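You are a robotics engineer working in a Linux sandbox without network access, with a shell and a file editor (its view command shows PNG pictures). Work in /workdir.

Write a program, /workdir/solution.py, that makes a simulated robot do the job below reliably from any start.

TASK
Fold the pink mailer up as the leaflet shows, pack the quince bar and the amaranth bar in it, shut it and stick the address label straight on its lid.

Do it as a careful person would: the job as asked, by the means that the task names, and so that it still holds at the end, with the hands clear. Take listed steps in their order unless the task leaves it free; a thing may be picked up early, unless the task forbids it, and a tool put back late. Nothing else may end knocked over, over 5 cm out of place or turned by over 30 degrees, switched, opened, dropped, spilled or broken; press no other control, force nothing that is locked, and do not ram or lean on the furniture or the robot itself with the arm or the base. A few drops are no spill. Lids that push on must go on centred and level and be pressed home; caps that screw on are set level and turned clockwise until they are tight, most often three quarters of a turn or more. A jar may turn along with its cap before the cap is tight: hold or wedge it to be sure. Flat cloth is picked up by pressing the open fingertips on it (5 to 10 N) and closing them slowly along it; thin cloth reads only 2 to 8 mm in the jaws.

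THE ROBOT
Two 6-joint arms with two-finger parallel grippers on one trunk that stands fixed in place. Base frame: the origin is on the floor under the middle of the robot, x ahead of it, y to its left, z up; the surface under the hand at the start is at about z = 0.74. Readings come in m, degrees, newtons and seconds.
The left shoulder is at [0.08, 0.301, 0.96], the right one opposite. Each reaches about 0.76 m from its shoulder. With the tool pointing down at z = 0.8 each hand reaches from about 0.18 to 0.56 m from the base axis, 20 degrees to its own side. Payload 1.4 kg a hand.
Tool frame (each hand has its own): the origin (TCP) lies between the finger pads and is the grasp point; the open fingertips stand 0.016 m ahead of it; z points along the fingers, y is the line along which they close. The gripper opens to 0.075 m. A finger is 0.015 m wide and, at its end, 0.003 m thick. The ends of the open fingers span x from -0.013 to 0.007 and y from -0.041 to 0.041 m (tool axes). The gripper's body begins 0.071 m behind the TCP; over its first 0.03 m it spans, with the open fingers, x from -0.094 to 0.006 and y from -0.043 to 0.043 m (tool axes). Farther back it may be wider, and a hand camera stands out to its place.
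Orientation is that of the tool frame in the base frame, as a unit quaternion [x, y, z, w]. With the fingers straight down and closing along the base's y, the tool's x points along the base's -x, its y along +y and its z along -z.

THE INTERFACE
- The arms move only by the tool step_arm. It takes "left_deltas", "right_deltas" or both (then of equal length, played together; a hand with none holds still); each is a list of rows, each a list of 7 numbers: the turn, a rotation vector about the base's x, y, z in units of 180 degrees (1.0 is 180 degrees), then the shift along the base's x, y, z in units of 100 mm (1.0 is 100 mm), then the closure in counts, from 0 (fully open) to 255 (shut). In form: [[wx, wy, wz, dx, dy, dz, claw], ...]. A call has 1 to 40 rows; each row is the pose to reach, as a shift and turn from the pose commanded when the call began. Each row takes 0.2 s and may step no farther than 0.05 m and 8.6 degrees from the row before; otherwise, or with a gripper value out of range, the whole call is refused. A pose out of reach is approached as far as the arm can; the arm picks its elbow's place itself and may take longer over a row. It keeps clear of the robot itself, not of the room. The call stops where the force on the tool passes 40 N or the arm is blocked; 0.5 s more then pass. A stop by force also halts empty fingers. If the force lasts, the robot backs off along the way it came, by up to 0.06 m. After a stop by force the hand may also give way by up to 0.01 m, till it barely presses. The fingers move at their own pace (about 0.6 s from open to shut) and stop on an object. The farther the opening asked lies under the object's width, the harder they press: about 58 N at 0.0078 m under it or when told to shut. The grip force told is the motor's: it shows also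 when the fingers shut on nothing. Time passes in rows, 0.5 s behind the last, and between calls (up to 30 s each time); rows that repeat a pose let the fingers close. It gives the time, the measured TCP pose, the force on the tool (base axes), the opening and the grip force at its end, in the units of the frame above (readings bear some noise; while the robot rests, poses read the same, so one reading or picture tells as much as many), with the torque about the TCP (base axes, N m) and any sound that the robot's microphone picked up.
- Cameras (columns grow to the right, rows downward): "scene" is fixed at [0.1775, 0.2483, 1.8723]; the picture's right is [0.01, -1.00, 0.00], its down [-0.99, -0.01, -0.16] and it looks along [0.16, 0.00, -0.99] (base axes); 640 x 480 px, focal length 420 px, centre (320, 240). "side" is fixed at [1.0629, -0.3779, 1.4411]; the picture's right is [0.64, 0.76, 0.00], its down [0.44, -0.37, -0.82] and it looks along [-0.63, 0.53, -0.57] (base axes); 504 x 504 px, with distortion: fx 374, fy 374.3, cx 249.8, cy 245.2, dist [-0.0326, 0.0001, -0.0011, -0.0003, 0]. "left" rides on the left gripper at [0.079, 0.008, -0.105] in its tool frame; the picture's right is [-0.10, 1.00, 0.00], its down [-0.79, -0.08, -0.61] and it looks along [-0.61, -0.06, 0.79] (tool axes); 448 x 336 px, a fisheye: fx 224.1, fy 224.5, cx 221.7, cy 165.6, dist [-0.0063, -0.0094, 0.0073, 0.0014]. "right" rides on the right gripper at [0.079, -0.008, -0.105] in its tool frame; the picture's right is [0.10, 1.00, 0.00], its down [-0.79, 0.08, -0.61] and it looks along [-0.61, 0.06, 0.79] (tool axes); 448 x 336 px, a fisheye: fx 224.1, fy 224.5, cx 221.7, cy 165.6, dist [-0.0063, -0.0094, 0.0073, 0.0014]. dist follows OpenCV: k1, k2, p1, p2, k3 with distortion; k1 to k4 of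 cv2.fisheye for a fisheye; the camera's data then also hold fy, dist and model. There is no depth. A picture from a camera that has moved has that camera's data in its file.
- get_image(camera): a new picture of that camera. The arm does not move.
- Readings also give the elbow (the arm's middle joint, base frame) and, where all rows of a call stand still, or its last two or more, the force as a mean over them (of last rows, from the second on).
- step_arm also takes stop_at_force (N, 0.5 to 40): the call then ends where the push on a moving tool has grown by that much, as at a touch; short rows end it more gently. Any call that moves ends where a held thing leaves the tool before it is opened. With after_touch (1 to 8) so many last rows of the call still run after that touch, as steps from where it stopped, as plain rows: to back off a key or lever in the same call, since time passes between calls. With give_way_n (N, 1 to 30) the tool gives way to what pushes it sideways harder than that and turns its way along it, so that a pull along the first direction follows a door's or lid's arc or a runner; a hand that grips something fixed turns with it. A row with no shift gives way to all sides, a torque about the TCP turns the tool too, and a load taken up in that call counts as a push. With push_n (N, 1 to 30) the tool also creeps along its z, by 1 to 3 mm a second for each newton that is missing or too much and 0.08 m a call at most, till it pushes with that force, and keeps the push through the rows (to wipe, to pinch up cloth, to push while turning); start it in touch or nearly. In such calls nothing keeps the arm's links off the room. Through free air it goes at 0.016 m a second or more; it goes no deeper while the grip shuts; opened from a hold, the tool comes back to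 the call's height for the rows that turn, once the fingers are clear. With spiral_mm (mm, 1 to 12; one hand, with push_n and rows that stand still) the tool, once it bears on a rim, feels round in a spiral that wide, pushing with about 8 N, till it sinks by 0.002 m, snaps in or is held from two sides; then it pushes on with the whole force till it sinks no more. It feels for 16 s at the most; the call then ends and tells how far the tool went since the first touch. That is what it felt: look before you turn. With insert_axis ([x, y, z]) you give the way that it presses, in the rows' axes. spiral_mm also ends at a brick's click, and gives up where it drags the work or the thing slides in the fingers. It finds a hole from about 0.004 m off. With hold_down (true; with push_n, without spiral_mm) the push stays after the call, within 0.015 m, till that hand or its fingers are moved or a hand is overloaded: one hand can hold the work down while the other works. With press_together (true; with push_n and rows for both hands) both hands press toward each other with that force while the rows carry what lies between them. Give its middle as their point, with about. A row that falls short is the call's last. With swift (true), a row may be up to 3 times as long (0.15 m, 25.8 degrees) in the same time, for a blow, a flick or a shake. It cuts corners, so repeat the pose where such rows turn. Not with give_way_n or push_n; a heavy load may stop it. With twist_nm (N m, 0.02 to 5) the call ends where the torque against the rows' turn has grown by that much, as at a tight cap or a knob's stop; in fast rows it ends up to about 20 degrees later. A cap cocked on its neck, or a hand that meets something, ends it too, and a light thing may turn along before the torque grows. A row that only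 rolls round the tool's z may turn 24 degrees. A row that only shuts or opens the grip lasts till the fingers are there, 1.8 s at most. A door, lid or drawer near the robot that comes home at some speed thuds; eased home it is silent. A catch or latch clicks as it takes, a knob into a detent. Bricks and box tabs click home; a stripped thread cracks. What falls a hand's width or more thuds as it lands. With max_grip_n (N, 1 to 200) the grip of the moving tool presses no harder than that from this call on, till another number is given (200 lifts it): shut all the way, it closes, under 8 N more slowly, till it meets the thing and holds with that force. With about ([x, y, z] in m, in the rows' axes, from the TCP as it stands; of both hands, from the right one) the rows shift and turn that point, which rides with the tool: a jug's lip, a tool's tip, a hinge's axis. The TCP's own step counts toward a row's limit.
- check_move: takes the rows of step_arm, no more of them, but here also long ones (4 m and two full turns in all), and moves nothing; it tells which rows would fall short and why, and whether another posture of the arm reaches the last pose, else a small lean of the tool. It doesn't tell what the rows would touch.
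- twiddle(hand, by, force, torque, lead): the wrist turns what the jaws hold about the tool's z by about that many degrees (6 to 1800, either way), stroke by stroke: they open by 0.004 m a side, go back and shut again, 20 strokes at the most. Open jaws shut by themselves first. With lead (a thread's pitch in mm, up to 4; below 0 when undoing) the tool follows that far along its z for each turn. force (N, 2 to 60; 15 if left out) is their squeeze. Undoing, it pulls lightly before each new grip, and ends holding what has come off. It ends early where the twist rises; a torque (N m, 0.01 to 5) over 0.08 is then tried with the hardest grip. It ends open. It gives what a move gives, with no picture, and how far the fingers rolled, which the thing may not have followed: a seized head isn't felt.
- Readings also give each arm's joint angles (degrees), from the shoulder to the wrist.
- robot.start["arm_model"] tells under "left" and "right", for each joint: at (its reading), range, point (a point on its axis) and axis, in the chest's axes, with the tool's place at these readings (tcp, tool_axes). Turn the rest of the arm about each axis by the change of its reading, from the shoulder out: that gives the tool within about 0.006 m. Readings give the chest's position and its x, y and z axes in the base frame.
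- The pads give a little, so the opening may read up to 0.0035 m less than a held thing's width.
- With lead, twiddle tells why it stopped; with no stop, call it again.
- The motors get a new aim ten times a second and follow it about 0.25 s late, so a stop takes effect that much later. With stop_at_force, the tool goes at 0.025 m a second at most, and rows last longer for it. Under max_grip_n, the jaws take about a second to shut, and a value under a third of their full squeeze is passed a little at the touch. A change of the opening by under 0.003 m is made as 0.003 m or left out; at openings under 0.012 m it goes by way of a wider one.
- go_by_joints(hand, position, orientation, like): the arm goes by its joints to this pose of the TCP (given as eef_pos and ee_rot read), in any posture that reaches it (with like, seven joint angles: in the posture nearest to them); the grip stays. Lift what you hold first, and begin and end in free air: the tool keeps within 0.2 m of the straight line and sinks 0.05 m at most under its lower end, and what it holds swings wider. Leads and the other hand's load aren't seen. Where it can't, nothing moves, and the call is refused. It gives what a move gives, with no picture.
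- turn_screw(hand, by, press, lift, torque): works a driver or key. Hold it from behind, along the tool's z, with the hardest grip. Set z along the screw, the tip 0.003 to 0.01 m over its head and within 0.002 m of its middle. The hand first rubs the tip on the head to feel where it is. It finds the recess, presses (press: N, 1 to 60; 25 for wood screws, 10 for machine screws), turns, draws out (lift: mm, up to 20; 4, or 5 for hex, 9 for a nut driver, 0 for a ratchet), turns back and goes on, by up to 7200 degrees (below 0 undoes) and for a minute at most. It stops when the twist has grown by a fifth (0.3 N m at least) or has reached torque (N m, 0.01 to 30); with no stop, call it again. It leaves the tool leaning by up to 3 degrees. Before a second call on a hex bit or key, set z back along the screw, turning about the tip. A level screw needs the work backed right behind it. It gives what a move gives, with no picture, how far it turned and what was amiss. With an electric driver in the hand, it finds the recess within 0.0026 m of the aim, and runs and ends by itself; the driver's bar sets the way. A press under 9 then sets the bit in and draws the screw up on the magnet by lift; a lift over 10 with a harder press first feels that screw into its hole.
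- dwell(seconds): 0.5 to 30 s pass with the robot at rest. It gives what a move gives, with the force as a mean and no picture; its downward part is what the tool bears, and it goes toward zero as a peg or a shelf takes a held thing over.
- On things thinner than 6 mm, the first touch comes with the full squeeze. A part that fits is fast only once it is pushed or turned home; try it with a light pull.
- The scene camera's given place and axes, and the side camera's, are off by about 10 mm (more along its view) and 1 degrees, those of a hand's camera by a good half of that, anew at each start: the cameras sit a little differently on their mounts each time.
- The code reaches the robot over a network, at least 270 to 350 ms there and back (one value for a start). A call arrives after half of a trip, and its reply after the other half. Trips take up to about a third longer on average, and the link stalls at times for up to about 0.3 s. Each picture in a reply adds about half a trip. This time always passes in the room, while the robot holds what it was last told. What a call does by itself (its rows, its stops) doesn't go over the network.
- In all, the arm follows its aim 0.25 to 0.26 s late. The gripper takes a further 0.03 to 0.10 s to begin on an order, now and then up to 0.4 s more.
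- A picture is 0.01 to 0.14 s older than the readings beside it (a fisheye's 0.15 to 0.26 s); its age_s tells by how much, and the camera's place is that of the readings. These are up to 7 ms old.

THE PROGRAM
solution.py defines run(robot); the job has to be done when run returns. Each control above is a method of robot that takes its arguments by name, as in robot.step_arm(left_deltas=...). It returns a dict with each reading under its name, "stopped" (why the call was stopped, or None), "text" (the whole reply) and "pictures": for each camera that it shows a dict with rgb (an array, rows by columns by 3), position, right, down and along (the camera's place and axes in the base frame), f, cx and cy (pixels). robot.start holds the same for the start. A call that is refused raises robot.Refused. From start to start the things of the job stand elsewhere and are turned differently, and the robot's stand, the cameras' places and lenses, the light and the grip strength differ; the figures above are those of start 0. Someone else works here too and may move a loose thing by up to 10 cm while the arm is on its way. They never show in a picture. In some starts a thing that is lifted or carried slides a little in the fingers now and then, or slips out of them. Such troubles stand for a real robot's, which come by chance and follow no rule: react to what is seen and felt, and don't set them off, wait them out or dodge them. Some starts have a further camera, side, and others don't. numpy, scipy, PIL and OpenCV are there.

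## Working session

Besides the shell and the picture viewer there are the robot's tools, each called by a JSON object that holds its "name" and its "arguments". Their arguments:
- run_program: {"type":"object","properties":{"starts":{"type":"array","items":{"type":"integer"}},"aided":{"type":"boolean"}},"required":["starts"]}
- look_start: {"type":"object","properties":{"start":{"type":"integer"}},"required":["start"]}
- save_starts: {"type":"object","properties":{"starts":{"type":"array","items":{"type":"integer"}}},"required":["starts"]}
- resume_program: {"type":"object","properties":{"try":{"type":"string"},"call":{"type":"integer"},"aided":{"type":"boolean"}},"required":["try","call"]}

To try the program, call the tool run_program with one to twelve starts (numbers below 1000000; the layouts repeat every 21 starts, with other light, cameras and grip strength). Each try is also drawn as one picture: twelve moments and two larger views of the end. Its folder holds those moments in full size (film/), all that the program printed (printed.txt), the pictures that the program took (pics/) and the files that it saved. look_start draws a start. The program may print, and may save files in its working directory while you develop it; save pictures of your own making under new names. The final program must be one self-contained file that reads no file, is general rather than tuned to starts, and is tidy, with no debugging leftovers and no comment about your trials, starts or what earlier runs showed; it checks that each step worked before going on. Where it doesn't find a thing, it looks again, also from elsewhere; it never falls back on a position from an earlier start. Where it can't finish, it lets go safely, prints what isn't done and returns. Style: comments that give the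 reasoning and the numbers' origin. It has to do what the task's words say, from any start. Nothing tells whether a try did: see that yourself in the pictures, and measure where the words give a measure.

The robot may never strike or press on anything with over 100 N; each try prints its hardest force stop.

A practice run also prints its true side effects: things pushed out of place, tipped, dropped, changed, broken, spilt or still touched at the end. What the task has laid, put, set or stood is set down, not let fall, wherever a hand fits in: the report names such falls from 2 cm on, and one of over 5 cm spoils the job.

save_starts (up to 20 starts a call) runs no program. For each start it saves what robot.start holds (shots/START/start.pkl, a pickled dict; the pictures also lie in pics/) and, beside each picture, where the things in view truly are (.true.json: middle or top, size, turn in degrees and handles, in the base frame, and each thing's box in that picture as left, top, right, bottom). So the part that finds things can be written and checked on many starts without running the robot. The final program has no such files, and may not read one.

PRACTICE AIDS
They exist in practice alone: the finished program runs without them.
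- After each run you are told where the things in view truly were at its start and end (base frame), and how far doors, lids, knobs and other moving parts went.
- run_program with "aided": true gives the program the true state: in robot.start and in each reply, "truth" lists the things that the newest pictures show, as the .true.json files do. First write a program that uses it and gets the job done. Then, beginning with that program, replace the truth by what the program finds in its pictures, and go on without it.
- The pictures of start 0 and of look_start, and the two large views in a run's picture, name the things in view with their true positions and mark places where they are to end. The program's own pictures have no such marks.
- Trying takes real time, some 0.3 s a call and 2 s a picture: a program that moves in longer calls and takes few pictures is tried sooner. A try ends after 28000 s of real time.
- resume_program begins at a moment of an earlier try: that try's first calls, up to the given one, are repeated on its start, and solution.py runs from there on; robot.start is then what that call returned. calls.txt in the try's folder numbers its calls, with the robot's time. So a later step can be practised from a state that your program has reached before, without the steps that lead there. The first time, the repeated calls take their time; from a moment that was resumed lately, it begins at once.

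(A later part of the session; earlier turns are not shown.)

```bash
cd /workdir && ls && cat cfg.json && wc -l src/*.py && cat src/g_finish.py
```

```text
__pycache__
cal_2.pkl
calib.py
cam.py
cfg.json
cl.sh
dev.py
dry.py
dry2.py
exp.py
kin.py
lg.sh
lib.py
log.txt
main.py
mk.sh
model.py
mont.py
opt.py
pics
runs
shape.py
shots
solution.py
src
start0
steps.py
tmp
wrapper.py
{"try":"081_start1","call":341,"step":"shut","tries":1,"until":"shut","box":{"tuck":45}}
  180 src/a_geometry.py
   92 src/b_mailer.py
  260 src/c_vision.py
  254 src/d_arms.py
  366 src/e_job.py
  339 src/f_fold.py
  272 src/g_finish.py
 1763 total
    # ------------------------------------------------------------------------------------- packing

    def pack(self, name):
        """Lays a bar along the box, in its middle: the wings and the tuck flap need the room around."""
        floor = CARD + sum(BARS[other][0] for other in self.packed)
        self.look({'lid': (0,)})
        self.carry(FOR_PACKING)
        self.take_bar(name, self.set_aside(name, 0.27), True)
        way = self.round_lid() + [self.to(-40, -15, 110), self.to(0, -6, 90), self.to(0, -3, floor + 26)]
        self.go(LEFT, self.shifted(LEFT, 0.1 * Z), *way, speed=0.15)
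        self.go(LEFT, self.to(0, -3, floor + 6), speed=0.02)
        # At 54 mm the fingers are just off the bar, and still clear of the walls.
        self.go(LEFT, Aim(gap=54), STILL, *way[:-3:-1], STILL, speed=0.15, max_grip_n=200)
        seen = self.picture(LEFT).find_bar(name, self.at(0, 0), 0.05, floor)
        self.go(LEFT, *way[-3::-1], speed=0.18)
        self.park()
        if seen.score < 0.3:
            raise Trouble(f'the {name} is not in the mailer')
        self.packed.append(name)

    # -------------------------------------------------------------------------- leaflet 6 and 7: lid

    def fold_wing(self, hand):
        """Folds a wing over, with the second finger behind the lid, while the other hand holds the box."""
        side, other = SIGN[hand], OTHER[hand]
        self.look({'lid': (0,)})
        self.carry(FOR_LID)
        holding, axes = self.straddling(side, 0), self.tilted(180, 60, 0, side)
        grip = self.to(-85 * side, -26, 52, holding)
        above = [self.to(-100 * side, -32, 125, holding, 40), Aim(grip.tip - 0.04 * holding[:, 2])]

        def against_wing(angle):
            radius, (c, s) = np.interp(angle, (110, 150), (42, 50)), cos_sin(angle)
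            x, y = 77 + radius * c + 2 * s, 54.5 - radius * s + 3 * c
            gap = max(56 - y, 0)            # the rear finger stays at the lid's back, y = 56
            return self.to(side * x, y + gap / 2, 120, axes, gap)

        self.move({other: self.swing(other, above[0]) + above[1:],
                   hand: self.swing(hand, self.to(185 * side, 20, 135, axes, 0))}, speed=0.2)
        self.pinch(other, grip, 8.6, -5 * Z)
        self.go(hand, self.to(175 * side, 72, 125), self.to(119 * side, 72, 120), speed=0.15)
        for angles in (span(0, 60, 10), span(70, 110, 10), span(118, 154)):
            self.go(hand, *map(against_wing, angles), speed=0.04)
        self.wait(7)
        self.go(hand, *map(against_wing, span(154, 70, 12)), self.to(185 * side, 20, 135), speed=0.08)
        self.box[f'{hand} wing'] = 88
        self.go(other, RELAX, Aim(gap=40), STILL, *above[::-1], self.to(-200 * side, -50, 140), speed=0.12)
        self.park()

    def across(self, y, z, roll, force=0, gap=0):
        """The left fingertips at (y, z) on the lid's way, leaning `roll` degrees off it, pushing to the back."""
        axes = rotation(self.along(roll, 0)) @ self.tilted(0, 30, 180)
        return self.to(28, y + self.lid_offset, z, axes, gap, self.along(0, force))

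    def over_lid(self, aim):
        """The left hand's way in to an aim: from its own side, over the lid and its flap."""
        _, y, z = self.on_box(aim.tip)
        return [self.to(-150, y, z + 30, aim.axes, aim.gap), self.to(0, y, z + 30), aim]

    def crease_lid(self):
        """Taken to 76 degrees with the wings inside, the lid comes to rest at about 37."""
        def on_lid(angle, radius, force):
            point, inward = lid_outside(angle, radius, off=6)
            return self.to(28, *point, push=self.along(0, *inward) * force)

        self.go(LEFT, *self.swing(LEFT, self.to(-150, 90, 170, self.tilted(0, 50, 270), 0)), self.to(28, 85, 160),
                speed=0.18)
        for angles in (span(0, 40), span(48, 76)):
            self.go(LEFT, *(on_lid(angle, 80 - angle / 4, 2) for angle in angles), speed=0.06)
            if self.on_box(self.tip(LEFT))[1] - self.on_box(self.aim[LEFT].tip)[1] > 13:
                raise Trouble('a wing catches on the rim')
        self.go(LEFT, *(on_lid(angle, 70, 0) for angle in span(76, 25, 12)), self.to(0, 50, 175),
                self.to(-150, 50, 190), speed=0.12)

    def crease_tuck(self, lid, tuck):
        """Folds the tuck flap to about 130 degrees, so that it comes to rest at about 77."""
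        def on_tuck(lid, roll, off=4.5):
            return self.across(*lid_outside(lid, 52, tuck, off)[0], roll)

        self.box['tuck'] = 77
        way = self.over_lid(on_tuck(lid, 10, 30))
        self.go(LEFT, *self.swing(LEFT, way[0]), *way[1:], on_tuck(lid, 10, 12), speed=0.18)
        # A push on the flap shuts the lid and bends the flap down over the front wall. The upright finger
        # then slips over its edge; a leaning one would stick on its face, or let it spring up.
        low = max(22, 0.8 * tuck)
        self.go(LEFT, *(on_tuck(angle, 5) for angle in span(lid, max(lid, min(80, 105 - tuck)), 12)),
                self.across(-101, 60, 0), self.across(-101, low, 0), speed=0.04)
        for y in range(-96, -70, 5):
            self.go(LEFT, self.across(y, low, 0), STILL, speed=0.04)
            lag = self.on_box(self.aim[LEFT].tip)[1] - self.on_box(self.tip(LEFT))[1]
            if lag > 10:
                break
        # Bent to 40 degrees, a fresh flap holds the finger up at y = -99: that tells the hand's own error.
        error = np.clip(y - lag + 99, -8, 12) if lag > 10 and tuck < 30 else 0
        self.lid_offset += error
        # Led up and back by its edge, the flap lifts the lid again and folds.
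        steps = ((-92, 20, 22, 3), (-89, 39, 20, 3), (-80, 60, 20, 3), (-64, 78, 22, 4), (-44, 81, 25, 5),
                 (-26, 79, 30, 6))
        self.go(LEFT, *(self.across(*step) for step in steps if step[0] > y - lag - error), speed=0.04)
        self.wait(7)
        self.go(LEFT, self.across(-60, 82, 30), self.across(-100, 85, 30), self.across(-105, 135, 20), speed=0.06)
        self.go(LEFT, self.to(-150, -90, 180), speed=0.15)

    def tuck_in(self, lid, tuck):
        """Pinched over its crease to 108 degrees or more, the flap's edge comes down inside the box."""
        def fingers_at(front, rear, force=0):
            y, z = rear - front
            return self.across(*(front + rear) / 2, np.degrees(np.arctan2(z, y)), force, np.hypot(y, z))

        def on_both(lid, tuck, force, off=1.5, radius=40):
            return fingers_at(lid_outside(lid, radius, tuck, off)[0], lid_outside(lid, 99.5 - radius, off=off)[0],
                              force)

        near = on_both(lid, tuck, 0, 17.5, 26)
        way = self.over_lid(near._replace(tip=near.tip - 0.045 * near.axes[:, 2]))
        self.go(LEFT, *self.swing(LEFT, way[0]), *way[1:], speed=0.18)
        self.go(LEFT, near, on_both(lid, tuck, 0, 5.5, 38), speed=0.06)
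        for step in ((lid + 2, tuck + 18, 2), (47, 116, 3), (62, 114, 2)):
            self.go(LEFT, on_both(*step), speed=0.03)
        self.go(LEFT, fingers_at(np.array([-62, 77]), lid_outside(64, 60, off=1.5)[0]),
                fingers_at(np.array([-72, 62]), lid_outside(80, 60, off=1.5)[0]), speed=0.03)
        self.go(LEFT, self.shifted(LEFT, 0.07 * Z), speed=0.05)

    def press_lid(self):
        self.go(LEFT, *self.swing(LEFT, self.to(0, -28, 140, self.tilted(0, 15, 180), 0)), speed=0.15)
        self.go(LEFT, self.to(0, -30, 95), self.to(0, -30, LID_TOP), speed=0.03)
        self.go(LEFT, Aim(push=-14 * Z), STILL)
        self.go(LEFT, self.to(0, -30, 140, push=ZERO), self.to(-110, -30, 170))

    def shut_lid(self):
        """Creases the lid and its tuck flap and steers the flap in, each as far as a look shows it is needed."""
        def guesses():
            return {'lid': (0, 20, 38, 55, 72, 90)} | ({'tuck': (0, 25, 55, 88)} if 'tuck' in self.box else {})

        self.look(guesses())
        for _ in range(7):
            # From above, a lid that has sprung up looks much like a shut one; from the side it does not.
            self.go(RIGHT, *self.swing(RIGHT, self.to(190, 10, 130, self.tilted(180, 30, 270), 0)), STILL, speed=0.18)
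            self.look(guesses(), ('scene', RIGHT))
            lid, tuck = self.box['lid'], self.box.get('tuck', 0)
            if lid > 85:
                self.box.update(lid=90, tuck=90)
                return self.park()
            # The right hand holds the box down by its right wall's top, leaning out of the wing's way.
            self.go(RIGHT, self.to(130, -20, 115, self.straddling(1, 32, 25)), self.to(100, 0, 80),
                    self.to(83.5, 0, 80), speed=0.12)
            self.go(RIGHT, self.to(83, 0, 73), Aim(push=-17 * Z), speed=0.02)
            if lid < 28:
                self.crease_lid()
            elif tuck < 62:
                self.crease_tuck(lid, tuck)
            else:
                if lid < 68:
                    self.tuck_in(lid, tuck)
                self.press_lid()
            self.go(RIGHT, RELAX, self.to(130, 0, 115))
            self.park(LEFT)
        raise Trouble('the lid does not stay shut')

    # ------------------------------------------------------------------------------ leaflet 8: label

    @staticmethod
    def label_aim(label, pitch, camera_side, bend, gap, shift=ZERO):
        """The lower finger 12 mm under the label's free end, with that end bent up by `bend` degrees.

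        The end stands out 24 mm over the feeder's peel bar, and bends there.
        """
        into = toward(label.yaw)
        axes = lean(label.yaw, 90 - pitch, label.yaw + 90 * camera_side)
        upward = into * cos_sin(pitch)[1] + Z * cos_sin(pitch)[0]
        end = -16 * into + 24 * (Z * cos_sin(bend)[1] - into * cos_sin(bend)[0])
        return Aim(np.array([label.x, label.y, FEEDER_TOP]) + (end + 12 * axes[:, 2] + gap / 2 * upward + shift) / 1000,
                   axes, gap)

    def label_grip(self, label):
        """The side for the camera and the flattest pitch of the fingers that the arm allows."""
        behind = -22 * toward(label.yaw)
        for camera_side, pitch in itertools.product((-1, 1), range(40, 76, 5)):
            if all(self.reachable(RIGHT, *self.label_aim(label, pitch, camera_side, 0, 52, behind + up * Z)[:2], 5)
                   for up in (-6, 30, 70)):
                return pitch, camera_side
        raise Trouble('the label lies out of reach')

    def turn_box(self):
        """Turns the shut box some 25 degrees to the left, with a push at the front wall's right end."""
        axes = self.tilted(120, 25, 300)
        self.go(RIGHT, *self.swing(RIGHT, self.to(75, -80, 110, axes, 0)), self.to(75, -72, 25), speed=0.2)
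        self.go(RIGHT, self.to(77, -50, 25), self.to(86, -8, 25), self.to(95, -30, 25), self.to(110, -50, 110), speed=0.05)
        self.park()
        self.box['yaw'] += 22
        self.look()

    def peel_label(self, label):
        """Takes the label by its free end; gives the side that the hand's camera is on."""
        for _ in range(4):
            pitch, camera_side = self.label_grip(label)
            # Off to the side, the camera sees the whole label past the fingers.
            view = self.label_aim(label, pitch, camera_side, 0, 52, 55 * Z - 22 * toward(label.yaw))
            aside = view._replace(tip=view.tip - 0.035 * view.axes[:, 0])
            self.go(RIGHT, *self.swing(RIGHT, aside if self.reachable(RIGHT, *aside[:2], 2) else view), STILL, speed=0.2)
            seen = self.picture(RIGHT).find_label(label, 0.13, 30)
            if seen.score < 0.6:
                raise Trouble('the label is no longer where it was')
            settled = np.hypot(seen.x - label.x, seen.y - label.y) < 0.015 and abs(wrap(seen.yaw - label.yaw)) < 5
            label = seen
            if settled:
                break

        def aim(bend, gap, shift=ZERO):
            return self.label_aim(label, pitch, camera_side, bend, gap, shift)

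        behind = -22 * toward(label.yaw)
        self.go(RIGHT, aim(0, 52, behind + 45 * Z), aim(0, 52, behind - 6 * Z), speed=0.12)
        self.go(RIGHT, aim(0, 52, -6 * Z), STILL, speed=0.04)
        # The pad lifts the end without sliding on its glue, and stays put while the upper finger closes.
        self.go(RIGHT, *(aim(bend, 52) for bend in span(0, 0.7 * pitch, 12)), STILL,
                *(aim(0.7 * pitch, gap) for gap in (40, 28, 16, 8, 0)), STILL, STILL, speed=0.03)
        back = -0.03 * self.aim[RIGHT].axes[:, 2]
        self.go(RIGHT, self.shifted(RIGHT, back), self.shifted(RIGHT, 1.5 * back + 0.09 * Z), STILL, speed=0.04)
        if self.picture(RIGHT).find_label(label, 0.02, 10).score > 0.75:
            raise Trouble('the label has stayed on the feeder')
        return camera_side

    def stick_label(self):
        """Lays the label across the lid, 17 mm right of its middle as the leaflet shows, and presses it on."""
        self.find_label()
        self.look()
        if self.label_grip(self.label)[1] > 0 and self.box['yaw'] < -66:
            self.turn_box()                 # with its camera on the left, the wrist cannot roll far enough
        camera_side = self.peel_label(self.label)
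        axes = self.tilted(90, 45, 90 + 90 * camera_side)

        def laying(slope, up=0):
            # The far end comes down at y = 40. The free 53 mm then sink flat; 15 mm stay along the fingers.
            c, s = cos_sin(slope)
            return self.to(17, 40 - 53.3 * c - 10.4, LID_TOP + 53.3 * s + 10.4 + up, axes)

        def press(y):
            self.go(LEFT, self.to(17, y, LID_TOP + 15), self.to(17, y, LID_TOP + 5))
            self.go(LEFT, self.to(17, y, LID_TOP), Aim(push=-6 * Z), STILL, speed=0.02)

        self.move({RIGHT: self.swing(RIGHT, laying(45, 45)) + [laying(45, 12), STILL],
                   LEFT: self.swing(LEFT, self.to(-110, 65, 160, self.tilted(-30, 38, 150), 0))}, speed=0.15)
        self.go(RIGHT, *map(laying, span(45, 0)), STILL, speed=0.03)
        # The left hand holds the label down while the right one draws its finger off the glue.
        self.go(LEFT, self.to(7, 32, LID_TOP + 30))
        press(24)
        self.go(RIGHT, self.shifted(RIGHT, 0.002 * Z, gap=14), STILL, self.shifted(RIGHT, self.along(0, -0.03, 0.001)),
                speed=0.03)
        self.go(RIGHT, self.to(57, -75, 130), self.to(150, -60, 150))
        for y in (0, -18, -32, 34):
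            self.go(LEFT, RELAX, self.shifted(LEFT, 0.015 * Z))
            press(y)
        self.go(LEFT, RELAX, self.shifted(LEFT, 0.03 * Z), self.to(-110, 0, 170), speed=0.12)
        self.park()


def run(robot):
    job = Job(robot)
    steps = [('find the blank', job.survey), ('set the bars aside', job.clear_table),
             ('bring the blank within reach', job.bring_blank), ('start the folds', job.start_folds),
             ('raise the back wall', job.raise_back), ('raise the front wall', job.raise_front),
             ('fold the ears', job.fold_ears)]
    steps += [(f'fold the {hand} side wall', partial(job.fold_side, hand)) for hand in HANDS]
    steps += [(f'pack the {name}', partial(job.pack, name)) for name in BARS]
    steps += [(f'fold the {hand} wing', partial(job.fold_wing, hand)) for hand in (RIGHT, LEFT)]
    steps += [('shut the lid', job.shut_lid), ('stick the label on', job.stick_label)]
    for number, (name, step) in enumerate(steps):
        if not job.attempt(name, step):
            print('Not done: ' + '; '.join(name for name, _ in steps[number:]))
            return
    print('The mailer is folded, packed, shut and labelled.')
```

```bash
cd /workdir && cat src/a_geometry.py src/b_mailer.py src/d_arms.py
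```

```text
"""Folds the pink mailer, packs the two bars, shuts the lid and sticks the label on it.

The arms are soft and read a few degrees wrong, while the folds need 2 to 3 mm. So the program first
calibrates hands and cameras on the flat blank, whose outline is known. It then brings the mailer to
one station for each stage, where both hands have room, and works in the mailer's own frame. Card
springs back to about 0.6 of the angle that it was held at, so each fold is taken to about 150
degrees and held there to make it stand near 90.

Places in the base frame are in metres, places on the mailer and jaw gaps in mm, angles in degrees.
A pose is a pair (position, matrix of axes).
"""
import itertools
from collections import namedtuple
from functools import cache, partial

import cv2
import numpy as np
from scipy.spatial.transform import Rotation

X, Y, Z = np.eye(3)
ZERO = np.zeros(3)
TABLE = 0.74
LEFT, RIGHT = HANDS = 'left', 'right'
SIGN = {LEFT: -1, RIGHT: 1}                 # the side of the mailer that a hand works on
OTHER = {LEFT: RIGHT, RIGHT: LEFT}


class Trouble(Exception):
    """A move was stopped, or a check found that a step has not worked."""


# ---------------------------------------------------------------------------------------- geometry

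def cos_sin(angle):
    return np.cos(np.radians(angle)), np.sin(np.radians(angle))


def wrap(angle):
    return (angle + 180) % 360 - 180


def span(first, last, step=8):
    return np.linspace(first, last, int(abs(last - first) / step) + 2)


def toward(azimuth):
    return np.array([*cos_sin(azimuth), 0])


def rotation(vector):
    return cv2.Rodrigues(np.radians(vector))[0]


def rotation_vector(axes):
    return np.degrees(Rotation.from_matrix(axes).as_rotvec())


def lean(azimuth, tilt, camera):
    """Tool axes: from straight down, the camera on the side `camera`, tilted toward `azimuth`."""
    down = np.column_stack([toward(camera), toward(camera - 90), -Z])
    return rotation(toward(azimuth - 90) * tilt) @ down


def compose(a, b):
    return a[0] + a[1] @ b[0], a[1] @ b[1]


def inverse(pose):
    return -pose[1].T @ pose[0], pose[1].T


def nudged(pose, by):
    """The pose shifted by by[:3] (mm) and turned by by[3:6] (degrees)."""
    return pose[0] + by[:3] / 1000, rotation(by[3:6]) @ pose[1]


def apart(a, b):
    """The nudge that takes pose b to pose a."""
    return np.r_[(a[0] - b[0]) * 1000, rotation_vector(a[1] @ b[1].T)]


def standing(x, y, yaw, z=TABLE):
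    return np.array([x, y, z]), rotation(Z * yaw)


def block(xs, ys, zs=(0,)):
    """All points with these coordinates (mm), in metres."""
    return np.array(list(itertools.product(xs, ys, zs))) / 1000


def least_squares(residuals, x, scale, rounds):
    """Gauss-Newton in which residuals beyond `scale` count less and less; gives x and its information."""
    for _ in range(rounds):
        r = residuals(x)
        jacobian = np.column_stack([(residuals(x + 1e-3 * e) - r) / 1e-3 for e in np.eye(len(x))])
        step = np.zeros(len(x))
        for _ in range(4):
            weight = 1 / np.hypot(1, (r + jacobian @ step) / scale)
            information = jacobian.T @ (jacobian * weight[:, None])
            step = -np.linalg.solve(information, jacobian.T @ (weight * r))
        x = x + step
    return x, information


# ----------------------------------------------------------------------------------------- the arm

# Offsets and axes of the six joints from the shoulder out, and their ranges, after arm_model.
CHAIN = (((0, 0, 0), Z), ((0.02, 0, 0), Y), ((0, 0, 0.264), Y),
         ((0.245, 0, 0.06), Y), ((0.074, 0, 0), Z), ((0, 0, 0), X))
RANGES = np.array([(-140, 140), (-88, 118), (2, 175), (-88, 88), (-88, 88), (-118, 118)])
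STIFFNESS = np.array([220, 260, 170, 14, 16, 11])       # N m per radian: how far the joints give
TIP = np.array([0.001, 0, 0.016])                       # the middle of the fingertips, in tool axes
TO_TIP = np.array([0.1823, 0, -0.045])                  # the same point, from the wrist's centre
# Points over the gripper's body, its camera and the wrist, from the fingertips in tool axes.
BULK = np.concatenate([block((-95, -45, 5), (-47, 0, 47), (-138, -87)),
                       block((61, 103), (-26, 26), (-151, -111)),
                       block((-80, -45, -10), (-35, 0, 35), (-216, -180, -150))])


def shoulder(hand):
    return np.array([0.06, -0.3 * SIGN[hand], 0.96])


def heading(hand, point):
    x, y = point[:2] - shoulder(hand)[:2]
    return np.degrees(np.arctan2(y, x))


def joints(hand, tip, axes):
    """The joint angles that put the fingertips at this pose; beyond reach, the arm is stretched."""
    along = axes[:, 2]
    wrist = tip - TO_TIP[0] * along + TO_TIP[2] * axes[:, 0] - shoulder(hand)
    yaw = np.arctan2(wrist[1], wrist[0])
    out = toward(np.degrees(yaw))
    across = np.array([-out[1], out[0], 0])
    pitch = (np.arctan2(-along[2], along @ out) + np.pi / 2) % (2 * np.pi) - np.pi / 2
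    link = np.cos(pitch) * out - np.sin(pitch) * Z
    bend = wrist - 0.074 * link - 0.02 * out
    upper, fore, distance = 0.264, np.hypot(0.245, 0.06), np.linalg.norm(bend)
    inner = np.arccos(np.clip((upper ** 2 + fore ** 2 - distance ** 2) / (2 * upper * fore), -1, 1))
    lift = np.pi / 2 - np.arctan2(bend[2], bend @ out) - np.arctan2(fore * np.sin(inner),
                                                                    upper - fore * np.cos(inner))
    elbow = np.pi - inner + np.arctan2(0.06, 0.245)
    unrolled = -np.sin(pitch) * out - np.cos(pitch) * Z
    roll = np.arctan2(-axes[:, 1] @ unrolled, axes[:, 0] @ unrolled)
    return np.degrees([yaw, lift, elbow, pitch - lift - elbow + np.pi / 2,
                       np.arcsin(np.clip(along @ across, -1, 1)), roll])


def links(hand, angles):
    """The joints' axes, a point on each, and the pose of the fingertips."""
    place, axes, lines, points = shoulder(hand), np.eye(3), [], []
    for (offset, axis), angle in zip(CHAIN, angles - np.array([0, 0, 90, 0, 0, 0])):
        place = place + axes @ offset
        lines.append(axes @ axis)
        points.append(place)
        axes = axes @ rotation(axis * angle)
    return np.array(lines), np.array(points), (place + axes @ TO_TIP, axes @ np.column_stack([-Z, Y, X]))


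def in_range(hand, tip, axes, spare):
    """Whether the pose leaves `spare` degrees at each joint and keeps off the robot's chest."""
    angles = joints(hand, tip, axes)
    bulk = BULK @ axes.T + tip
    # The elbow is straight at 14 degrees; the chest's keep-out ends at x = 0.172 and z = 0.925.
    return (min((angles - RANGES[:, 0]).min(), (RANGES[:, 1] - angles).min(), angles[2] - 20) > spare
            and not np.any((bulk[:, 0] < 0.178) & (bulk[:, 2] < 0.935)))


def leans(hand, tip, axes, farthest):
    """These axes as they are, and then leaning ever more out from the shoulder, or in toward it."""
    line = toward(heading(hand, tip) - 90)
    return (rotation(line * tilt) @ axes for tilt in sorted(np.arange(-8, 19) * farthest / 18, key=abs))


def lowest(axes, gap=0):
    """How far the lowest corner of the fingers' ends lies under the middle of the fingertips."""
    return -(block((-6, 6), (-3 - gap / 2, 3 + gap / 2)) @ axes[2]).min()


# -------------------------------------------------------------------------------------- the mailer

# The blank as measured in hand-camera pictures, in mm from the middle of the base: x toward the
# right side wall, y toward the lid. A mailer's state is a dict with the base's x, y and yaw and with
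# the fold angle of each panel that is not flat. The base has an angle too: while the back crease is
# only slightly bent, the lid's side may outweigh the base and rock it off the table.
CARD = 3
PLACE = ('x', 'y', 'yaw')
Panel = namedtuple('Panel', 'parent hinge axis outline')


def describe_blank():
    def both_halves(half):
        return half + [(-x, y) for x, y in half[::-1] if x]

    panels = {
        'base': Panel(None, (0, 51.5), -X, both_halves([(88.3, -51.5), (88.3, 51.5)])),
        'front': Panel('base', (0, -51.5), -X, both_halves(
            [(0, -107.7), (5.5, -109.2), (9.5, -113.2), (11, -118.7), (85, -118.7), (85, -51.5)])),
        'back': Panel('base', (0, 51.5), X, both_halves([(85, 51.5), (85, 119.4)])),
        'lid': Panel('back', (0, 119.4), X, both_halves([(77, 119.4), (77, 218.9)])),
        'tuck': Panel('lid', (0, 218.9), X, both_halves(
            [(73, 218.9), (73, 260), (70.3, 270), (63, 277.3), (53, 280)]))}
    ear = [(85, 54), (128, 54.5), (131.8, 58), (131.8, 101.5), (106, 115.5), (85, 117)]
    wing = [(77, 120.5), (88, 121.5), (98, 125), (115, 138), (127, 151), (136, 162), (136, 190), (77, 211.5)]
    for side, s in SIGN.items():
        for name, parent, outline in (
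                ('outer', 'base', [(88.3, -53), (156.4, -53), (156.4, 53), (88.3, 53)]),
                ('top', f'{side} outer', [(156.4, -48), (163, -48), (163, 48), (156.4, 48)]),
                ('inner', f'{side} top', [(163, -48), (228.2, -46), (228.2, 46), (163, 48)]),
                ('front ear', 'front', [(x, -y) for x, y in ear]), ('back ear', 'back', ear),
                ('wing', 'lid', wing)):
            panels[f'{side} {name}'] = Panel(parent, (s * outline[0][0], 0), -s * Y,
                                             [(s * x, y) for x, y in outline])
    return panels


def rim_points(outline):
    """Points 6 mm apart along an outline, anticlockwise, and its direction at each."""
    corners = np.c_[outline, np.zeros(len(outline))] / 1000
    if np.cross(corners, np.roll(corners, -1, 0)).sum() < 0:
        corners = corners[::-1]
    points, directions = [], []
    for a, b in zip(corners, np.roll(corners, -1, 0)):
        length = np.linalg.norm(b - a)
        count = max(1, round(length / 0.006))
        points += [a + (b - a) * (k + 0.5) / count for k in range(count)]
        directions += [(b - a) / length] * count
    return np.array(points), np.array(directions)


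PANELS = describe_blank()
RIMS = {name: rim_points(panel.outline) for name, panel in PANELS.items()}


def box_pose(state):
    return standing(*(state[key] for key in PLACE))


def panel_poses(state):
    """For each panel, the pose that takes a point of the flat blank to its place in the room."""
    poses = {None: compose(box_pose(state), (Z * CARD / 2000, np.eye(3)))}
    for name, panel in PANELS.items():
        hinge = np.array([*panel.hinge, 0]) / 1000
        fold = rotation(panel.axis * state[name]) if state.get(name) else np.eye(3)
        poses[name] = compose(poses[panel.parent], (hinge - fold @ hinge, fold))
    del poses[None]
    return poses


def faces(state):
    """Both faces of all panels as polygons, with corners at most 12 mm apart to follow a fisheye."""
    polygons = []
    for name, (origin, axes) in panel_poses(state).items():
        corners = np.c_[PANELS[name].outline, np.zeros(len(PANELS[name].outline))]
        points = np.concatenate([np.linspace(a, b, int(np.linalg.norm(b - a) / 12) + 1, endpoint=False)
                                 for a, b in zip(corners, np.roll(corners, -1, 0))])
        polygons += [(points + Z * z) / 1000 @ axes.T + origin for z in (-CARD / 2, CARD / 2)]
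    return polygons


def lid_outside(lid, radius, tuck=None, off=4.5):
    """(y, z) just outside the lid or, given its angle, the tuck flap; and the direction that folds it."""
    def up(angle):
        return np.array([-cos_sin(angle)[1], cos_sin(angle)[0]])

    hinge, angle = np.array([52, 69.5]), lid
    if tuck is not None:
        hinge, angle = hinge + 99.5 * up(lid), lid + tuck
    return hinge + radius * up(angle) - off * up(angle + 90), up(angle + 90)


# ------------------------------------------------------------------------------------- calibration

# An arm's errors: six joint offsets (degrees), the sag of joints 2 to 5 (degrees per N m), the shift of
# its shoulder (mm) and, last, the nudge of its camera on the mount. The doubts follow the stated few
# degrees and millimetres.
USUAL_ERRORS = np.r_[0, 0, -1, 0, 0, 0, 0, 0.3, 0.2, 0.2, np.zeros(9)]
ARM_DOUBT = np.r_[0.7, 0.9, 1.6, 2, 1.5, 2.8, 0.05, 0.08, 0.3, 0.3, 9, 5, 6, 6, 6, 7, 0.6, 0.6, 0.6]
SCENE_DOUBT = np.array([12, 12, 18, 1, 1, 1])
OPEN_TIPS = block((6,), (-39, 39))          # the open fingers' corners on the camera's side
View = namedtuple('View', 'camera picture stand on_blank weight')


def error_basis(hand, pose):
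    """How each joint offset, each sag and the shoulder's shift nudge the fingertips at this pose."""
    lines, points, (tip, axes) = links(hand, joints(hand, *pose))
    jacobian = np.vstack([np.cross(lines, tip - points).T * np.radians(1000), lines.T])
    # Rough masses (kg) and centres of the links beyond each joint; the fitted sags take up the scale.
    masses = [(1.47, (points[1] + points[2]) / 2), (0.98, (points[2] + points[3]) / 2),
              (0.47, (points[3] + points[4]) / 2), (0.4, points[4] + 0.02 * axes[:, 2]),
              (0.7, points[4] + 0.085 * axes[:, 2])]
    torques = [lines[k] @ sum(np.cross(centre - points[k], -9.81 * mass * Z) for mass, centre in masses[k - 1:])
               for k in range(1, 5)]
    return np.hstack([jacobian, jacobian[:, 1:5] * torques, np.eye(6, 3)])


class Calibration:
    """The errors of both arms and all three cameras, fitted to pictures of the flat blank."""

    def __init__(self):
        self.errors = {LEFT: USUAL_ERRORS, RIGHT: USUAL_ERRORS, 'scene': np.zeros(6)}
        self.views = []
        self.stands = []                    # the places (mm, mm, degrees) where the blank was viewed

    def true(self, hand, reading):
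        return nudged(reading, error_basis(hand, reading) @ self.errors[hand][:-6])

    def reading(self, hand, pose):
        reading = pose
        for _ in range(2):
            reading = nudged(reading, apart(pose, self.true(hand, reading)))
        return reading

    @staticmethod
    def camera_pose(picture, errors):
        if picture.basis is None:
            return nudged(picture.told, errors)
        return compose(nudged(picture.reading, picture.basis @ errors[:-6]), nudged(picture.mount, errors[-6:]))

    def view(self, camera, picture, state):
        """Where this picture was taken from, as seen from the blank; None if it doesn't show that."""
        found = picture.find_mailer(state, 0.15, 15)
        state = dict(zip(PLACE, found))
        fit = fit_camera(picture, state) if found.score > 0.15 else None
        if fit is None:
            return None
        pose, covariance = fit
        if camera in HANDS:                 # friction in the joints leaves this much unexplained
            covariance = covariance + np.diag([1.2, 1.2, 1.2, 0.18, 0.18, 0.18]) ** 2
        return View(camera, picture, len(self.stands), compose(inverse(box_pose(state)), pose),
                    np.linalg.cholesky(np.linalg.inv(covariance)).T)

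    def add(self, views, state):
        """Fits all errors anew, with these views of the blank at one more stand; gives its place."""
        self.views += views
        self.stands.append([state['x'] * 1000, state['y'] * 1000, state['yaw']])
        # The fingertips in the hand's own pictures tie its camera to the point that does the work.
        tips = {}
        for hand in HANDS:
            pictures = [view.picture for view in self.views if view.camera == hand]
            tips[hand] = pictures[0], find_fingertips(pictures, pictures[0].project(OPEN_TIPS, pictures[0].mount))

        def unpack(x):
            *errors, stands = np.split(x, np.cumsum([len(errors) for errors in self.errors.values()]))
            return dict(zip(self.errors, errors)), stands.reshape(-1, 3)

        def residuals(x):
            errors, stands = unpack(x)
            blanks = [standing(x / 1000, y / 1000, yaw) for x, y, yaw in stands]
            parts = [view.weight @ apart(self.camera_pose(view.picture, errors[view.camera]),
                                         compose(blanks[view.stand], view.on_blank)) for view in self.views]
            for hand, (picture, pixels) in tips.items():
                parts += [(picture.project(OPEN_TIPS, nudged(picture.mount, errors[hand][-6:])) - pixels).ravel(),
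                          (errors[hand] - USUAL_ERRORS) / ARM_DOUBT]
            return np.concatenate(parts + [errors['scene'] / SCENE_DOUBT])

        x = np.concatenate([*self.errors.values(), *self.stands])
        self.errors, stands = unpack(least_squares(residuals, x, 2.5, 4)[0])
        self.stands = list(stands)
        return dict(zip(PLACE, stands[-1] / (1000, 1000, 1)))


# ------------------------------------------------------------------------------------------ motion

# A waypoint: the fingertips' true place, the tool's axes, the jaws' gap (mm) and the force (N) that
# the fingertips are to exert there. What is left out stays as it was.
Aim = namedtuple('Aim', 'tip axes gap push', defaults=(None,) * 4)
STILL, RELAX, SHUT = Aim(), Aim(push=ZERO), Aim(gap=0)
OPEN = 75


class Arms:
    """Moves the fingertips to true places, with a force where one is asked for."""

    def __init__(self, robot):
        self.robot = robot
        self.reply = robot.start
        self.calibration = Calibration()
        self.heard = ''
        self.sent, self.aim = {}, {}
        for hand in HANDS:
            self.take_up(hand, min(self.width(hand), OPEN))

    def width(self, hand):
        return self.reply[f'{hand}_width'] * 1000

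    def reading(self, hand):
        axes = Rotation.from_quat(self.reply[f'{hand}_ee_rot']).as_matrix()
        return self.reply[f'{hand}_eef_pos'] + axes @ TIP, axes

    def tip(self, hand):
        return self.calibration.true(hand, self.reading(hand))[0]

    def take_up(self, hand, gap):
        """Goes on from where the hand is: after a stop, the robot's command is its measured pose."""
        self.sent[hand] = self.reading(hand)
        self.aim[hand] = Aim(*self.calibration.true(hand, self.sent[hand]), gap, ZERO)

    def picture(self, camera):
        picture = Picture(self.robot.get_image(camera=camera)['pictures'][camera])
        if camera in HANDS:
            picture.reading = self.reading(camera)
            picture.basis = error_basis(camera, picture.reading)
            picture.mount = compose(inverse(picture.reading), picture.told)
        picture.pose = self.calibration.camera_pose(picture, self.calibration.errors[camera])
        return picture

    def wait(self, seconds):
        self.reply = self.robot.dwell(seconds=seconds)

    def reachable(self, hand, tip, axes, spare=10):
        # The limits hold for the pose as it is commanded; the first test only saves time.
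        return (in_range(hand, tip, axes, spare - 6)
                and in_range(hand, *self.calibration.reading(hand, (tip, axes)), spare))

    def leaning(self, hand, tip, axes, spare=8):
        """These axes with no more lean than the arm needs at that place; None if no lean will do."""
        return next((axes for axes in leans(hand, tip, axes, 36) if self.reachable(hand, tip, axes, spare)), None)

    def command(self, hand, aim):
        """The pose to command: the joints are springs, so a force is asked for by aiming beyond."""
        tip, axes = self.calibration.reading(hand, aim[:2])
        if aim.push.any():
            angles = joints(hand, tip, axes)
            lines, points, _ = links(hand, angles)
            tip, axes = links(hand, angles + np.degrees(np.cross(lines, tip - points) @ aim.push / STIFFNESS))[2]
        # At the end of the arm's reach, a few degrees of lean do less harm than falling short.
        return tip, next((axes for axes in leans(hand, tip, axes, 12) if in_range(hand, tip, axes, 1)), axes)

    def rows(self, hand, aims, speed):
        """Cuts the way through these waypoints into rows of 0.2 s; gives them and the last waypoint."""
        def between(a, b, count):
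            turn = rotation_vector(b[1] @ a[1].T)
            return [(a[0] + (b[0] - a[0]) * t, rotation(turn * t) @ a[1], t) for t in np.arange(1, count + 1) / count]

        def tcp(pose):
            return pose[0] - pose[1] @ TIP, pose[1]

        last, sent, rows = self.aim[hand], tcp(self.sent[hand]), []
        for aim in aims:
            aim = Aim(*(old if new is None else new for old, new in zip(last, aim)))
            shift, turn = np.linalg.norm(apart(aim, last).reshape(2, 3), axis=1)
            count = max(shift / (speed * 200), turn / 8, abs(aim.gap - last.gap) / 18.8,
                        np.linalg.norm(aim.push - last.push) / 3, 1)
            for tip, axes, t in between(last, aim, int(np.ceil(count - 1e-6))):
                pose = tcp(self.command(hand, Aim(tip, axes, push=last.push + (aim.push - last.push) * t)))
                claw = round(255 * (1 - np.clip(last.gap + (aim.gap - last.gap) * t, 0, OPEN) / OPEN))
                # A row may step 50 mm and 8.6 degrees at the most.
                pieces = int((np.linalg.norm(apart(pose, sent).reshape(2, 3), axis=1) / (49, 8.5)).max()) + 1
                rows += [(place, axes, claw) for place, axes, _ in between(sent, pose, pieces)]
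                sent = pose
            last = aim
        return rows, last

    def move(self, paths, speed=0.1, **options):
        """Moves each hand in `paths` through its waypoints; the one with the shorter way waits at its end."""
        plans = {hand: self.rows(hand, aims, speed) for hand, aims in paths.items()}
        count = max(len(rows) for rows, _ in plans.values())
        for first in range(0, count, 40):
            deltas, ends = {}, {}
            for hand, (rows, _) in plans.items():
                rows = (rows + rows[-1:] * count)[first:min(first + 40, count)]
                tip, axes = self.sent[hand]
                deltas[f'{hand}_deltas'] = [
                    [*(rotation_vector(row[1] @ axes.T) / 180).tolist(),
                     *((row[0] - tip + axes @ TIP) * 10).tolist(), int(row[2])] for row in rows]
                ends[hand] = rows[-1][0] + rows[-1][1] @ TIP, rows[-1][1]
            try:
                self.reply = self.robot.step_arm(**deltas, **options)
            except self.robot.Refused as refusal:
                for hand in paths:
                    self.aim[hand] = Aim(*self.calibration.true(hand, self.sent[hand]), self.aim[hand].gap, ZERO)
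                raise Trouble(f'a move was refused: {refusal}')
            self.heard += str(self.reply.get('heard', ''))
            self.sent.update(ends)
            if self.reply['stopped'] or 'out of reach' in self.reply['text']:
                for hand in HANDS if self.reply['stopped'] else paths:
                    self.take_up(hand, self.width(hand) if hand in paths else self.aim[hand].gap)
                raise Trouble(self.reply['stopped'] or 'a pose was out of reach')
        self.aim.update({hand: last for hand, (_, last) in plans.items()})

    def go(self, hand, *aims, **options):
        self.move({hand: aims}, **options)

    def shifted(self, hand, by, **changes):
        return Aim(self.aim[hand].tip + by, **changes)

    def raised(self, hand, aim, by):
        """An aim shifted by this vector, where the wrist may need more lean."""
        axes = self.leaning(hand, aim.tip + by, aim.axes, 5)
        return Aim(aim.tip + by, aim.axes if axes is None else axes, aim.gap)

    def swing(self, hand, aim):
        """Waypoints to an aim along which all joints turn evenly, never under the straight line."""
        start = self.aim[hand]
        first, last = joints(hand, *start[:2]), joints(hand, *aim[:2])
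        count = int((np.linalg.norm(apart(aim, start).reshape(2, 3), axis=1) / (35, 6.5)).max()) + 1
        way = []
        for t in np.arange(1, count) / count:
            tip, axes = links(hand, first + (last - first) * t)[2]
            tip[2] = max(tip[2], start.tip[2] + (aim.tip[2] - start.tip[2]) * t)
            way.append(Aim(tip, axes, aim.gap))
        return way + [aim]

    def park(self, *hands):
        """Swings the hands out to their sides, where they hide nothing from the scene camera."""
        paths = {}
        for hand in hands or HANDS:
            out = -60 * SIGN[hand]
            tip = shoulder(hand) + 0.285 * toward(out) - 0.01 * Z
            if np.linalg.norm(self.aim[hand].tip - tip) > 0.005:
                paths[hand] = self.swing(hand, Aim(tip, lean(out, 5, out + 180)))
        if paths:
            self.move(paths, speed=0.24)

    def settle(self, hand):
        """After a row that fell short, the robot's command is not known; going by joints sets it anew."""
        tip, axes = self.sent[hand]
        try:
            self.reply = self.robot.go_by_joints(hand=hand, position=(tip - axes @ TIP).tolist(),
                                                 orientation=Rotation.from_matrix(axes).as_quat().tolist())
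        except self.robot.Refused as refusal:
            raise Trouble(f'a move was refused: {refusal}')
```

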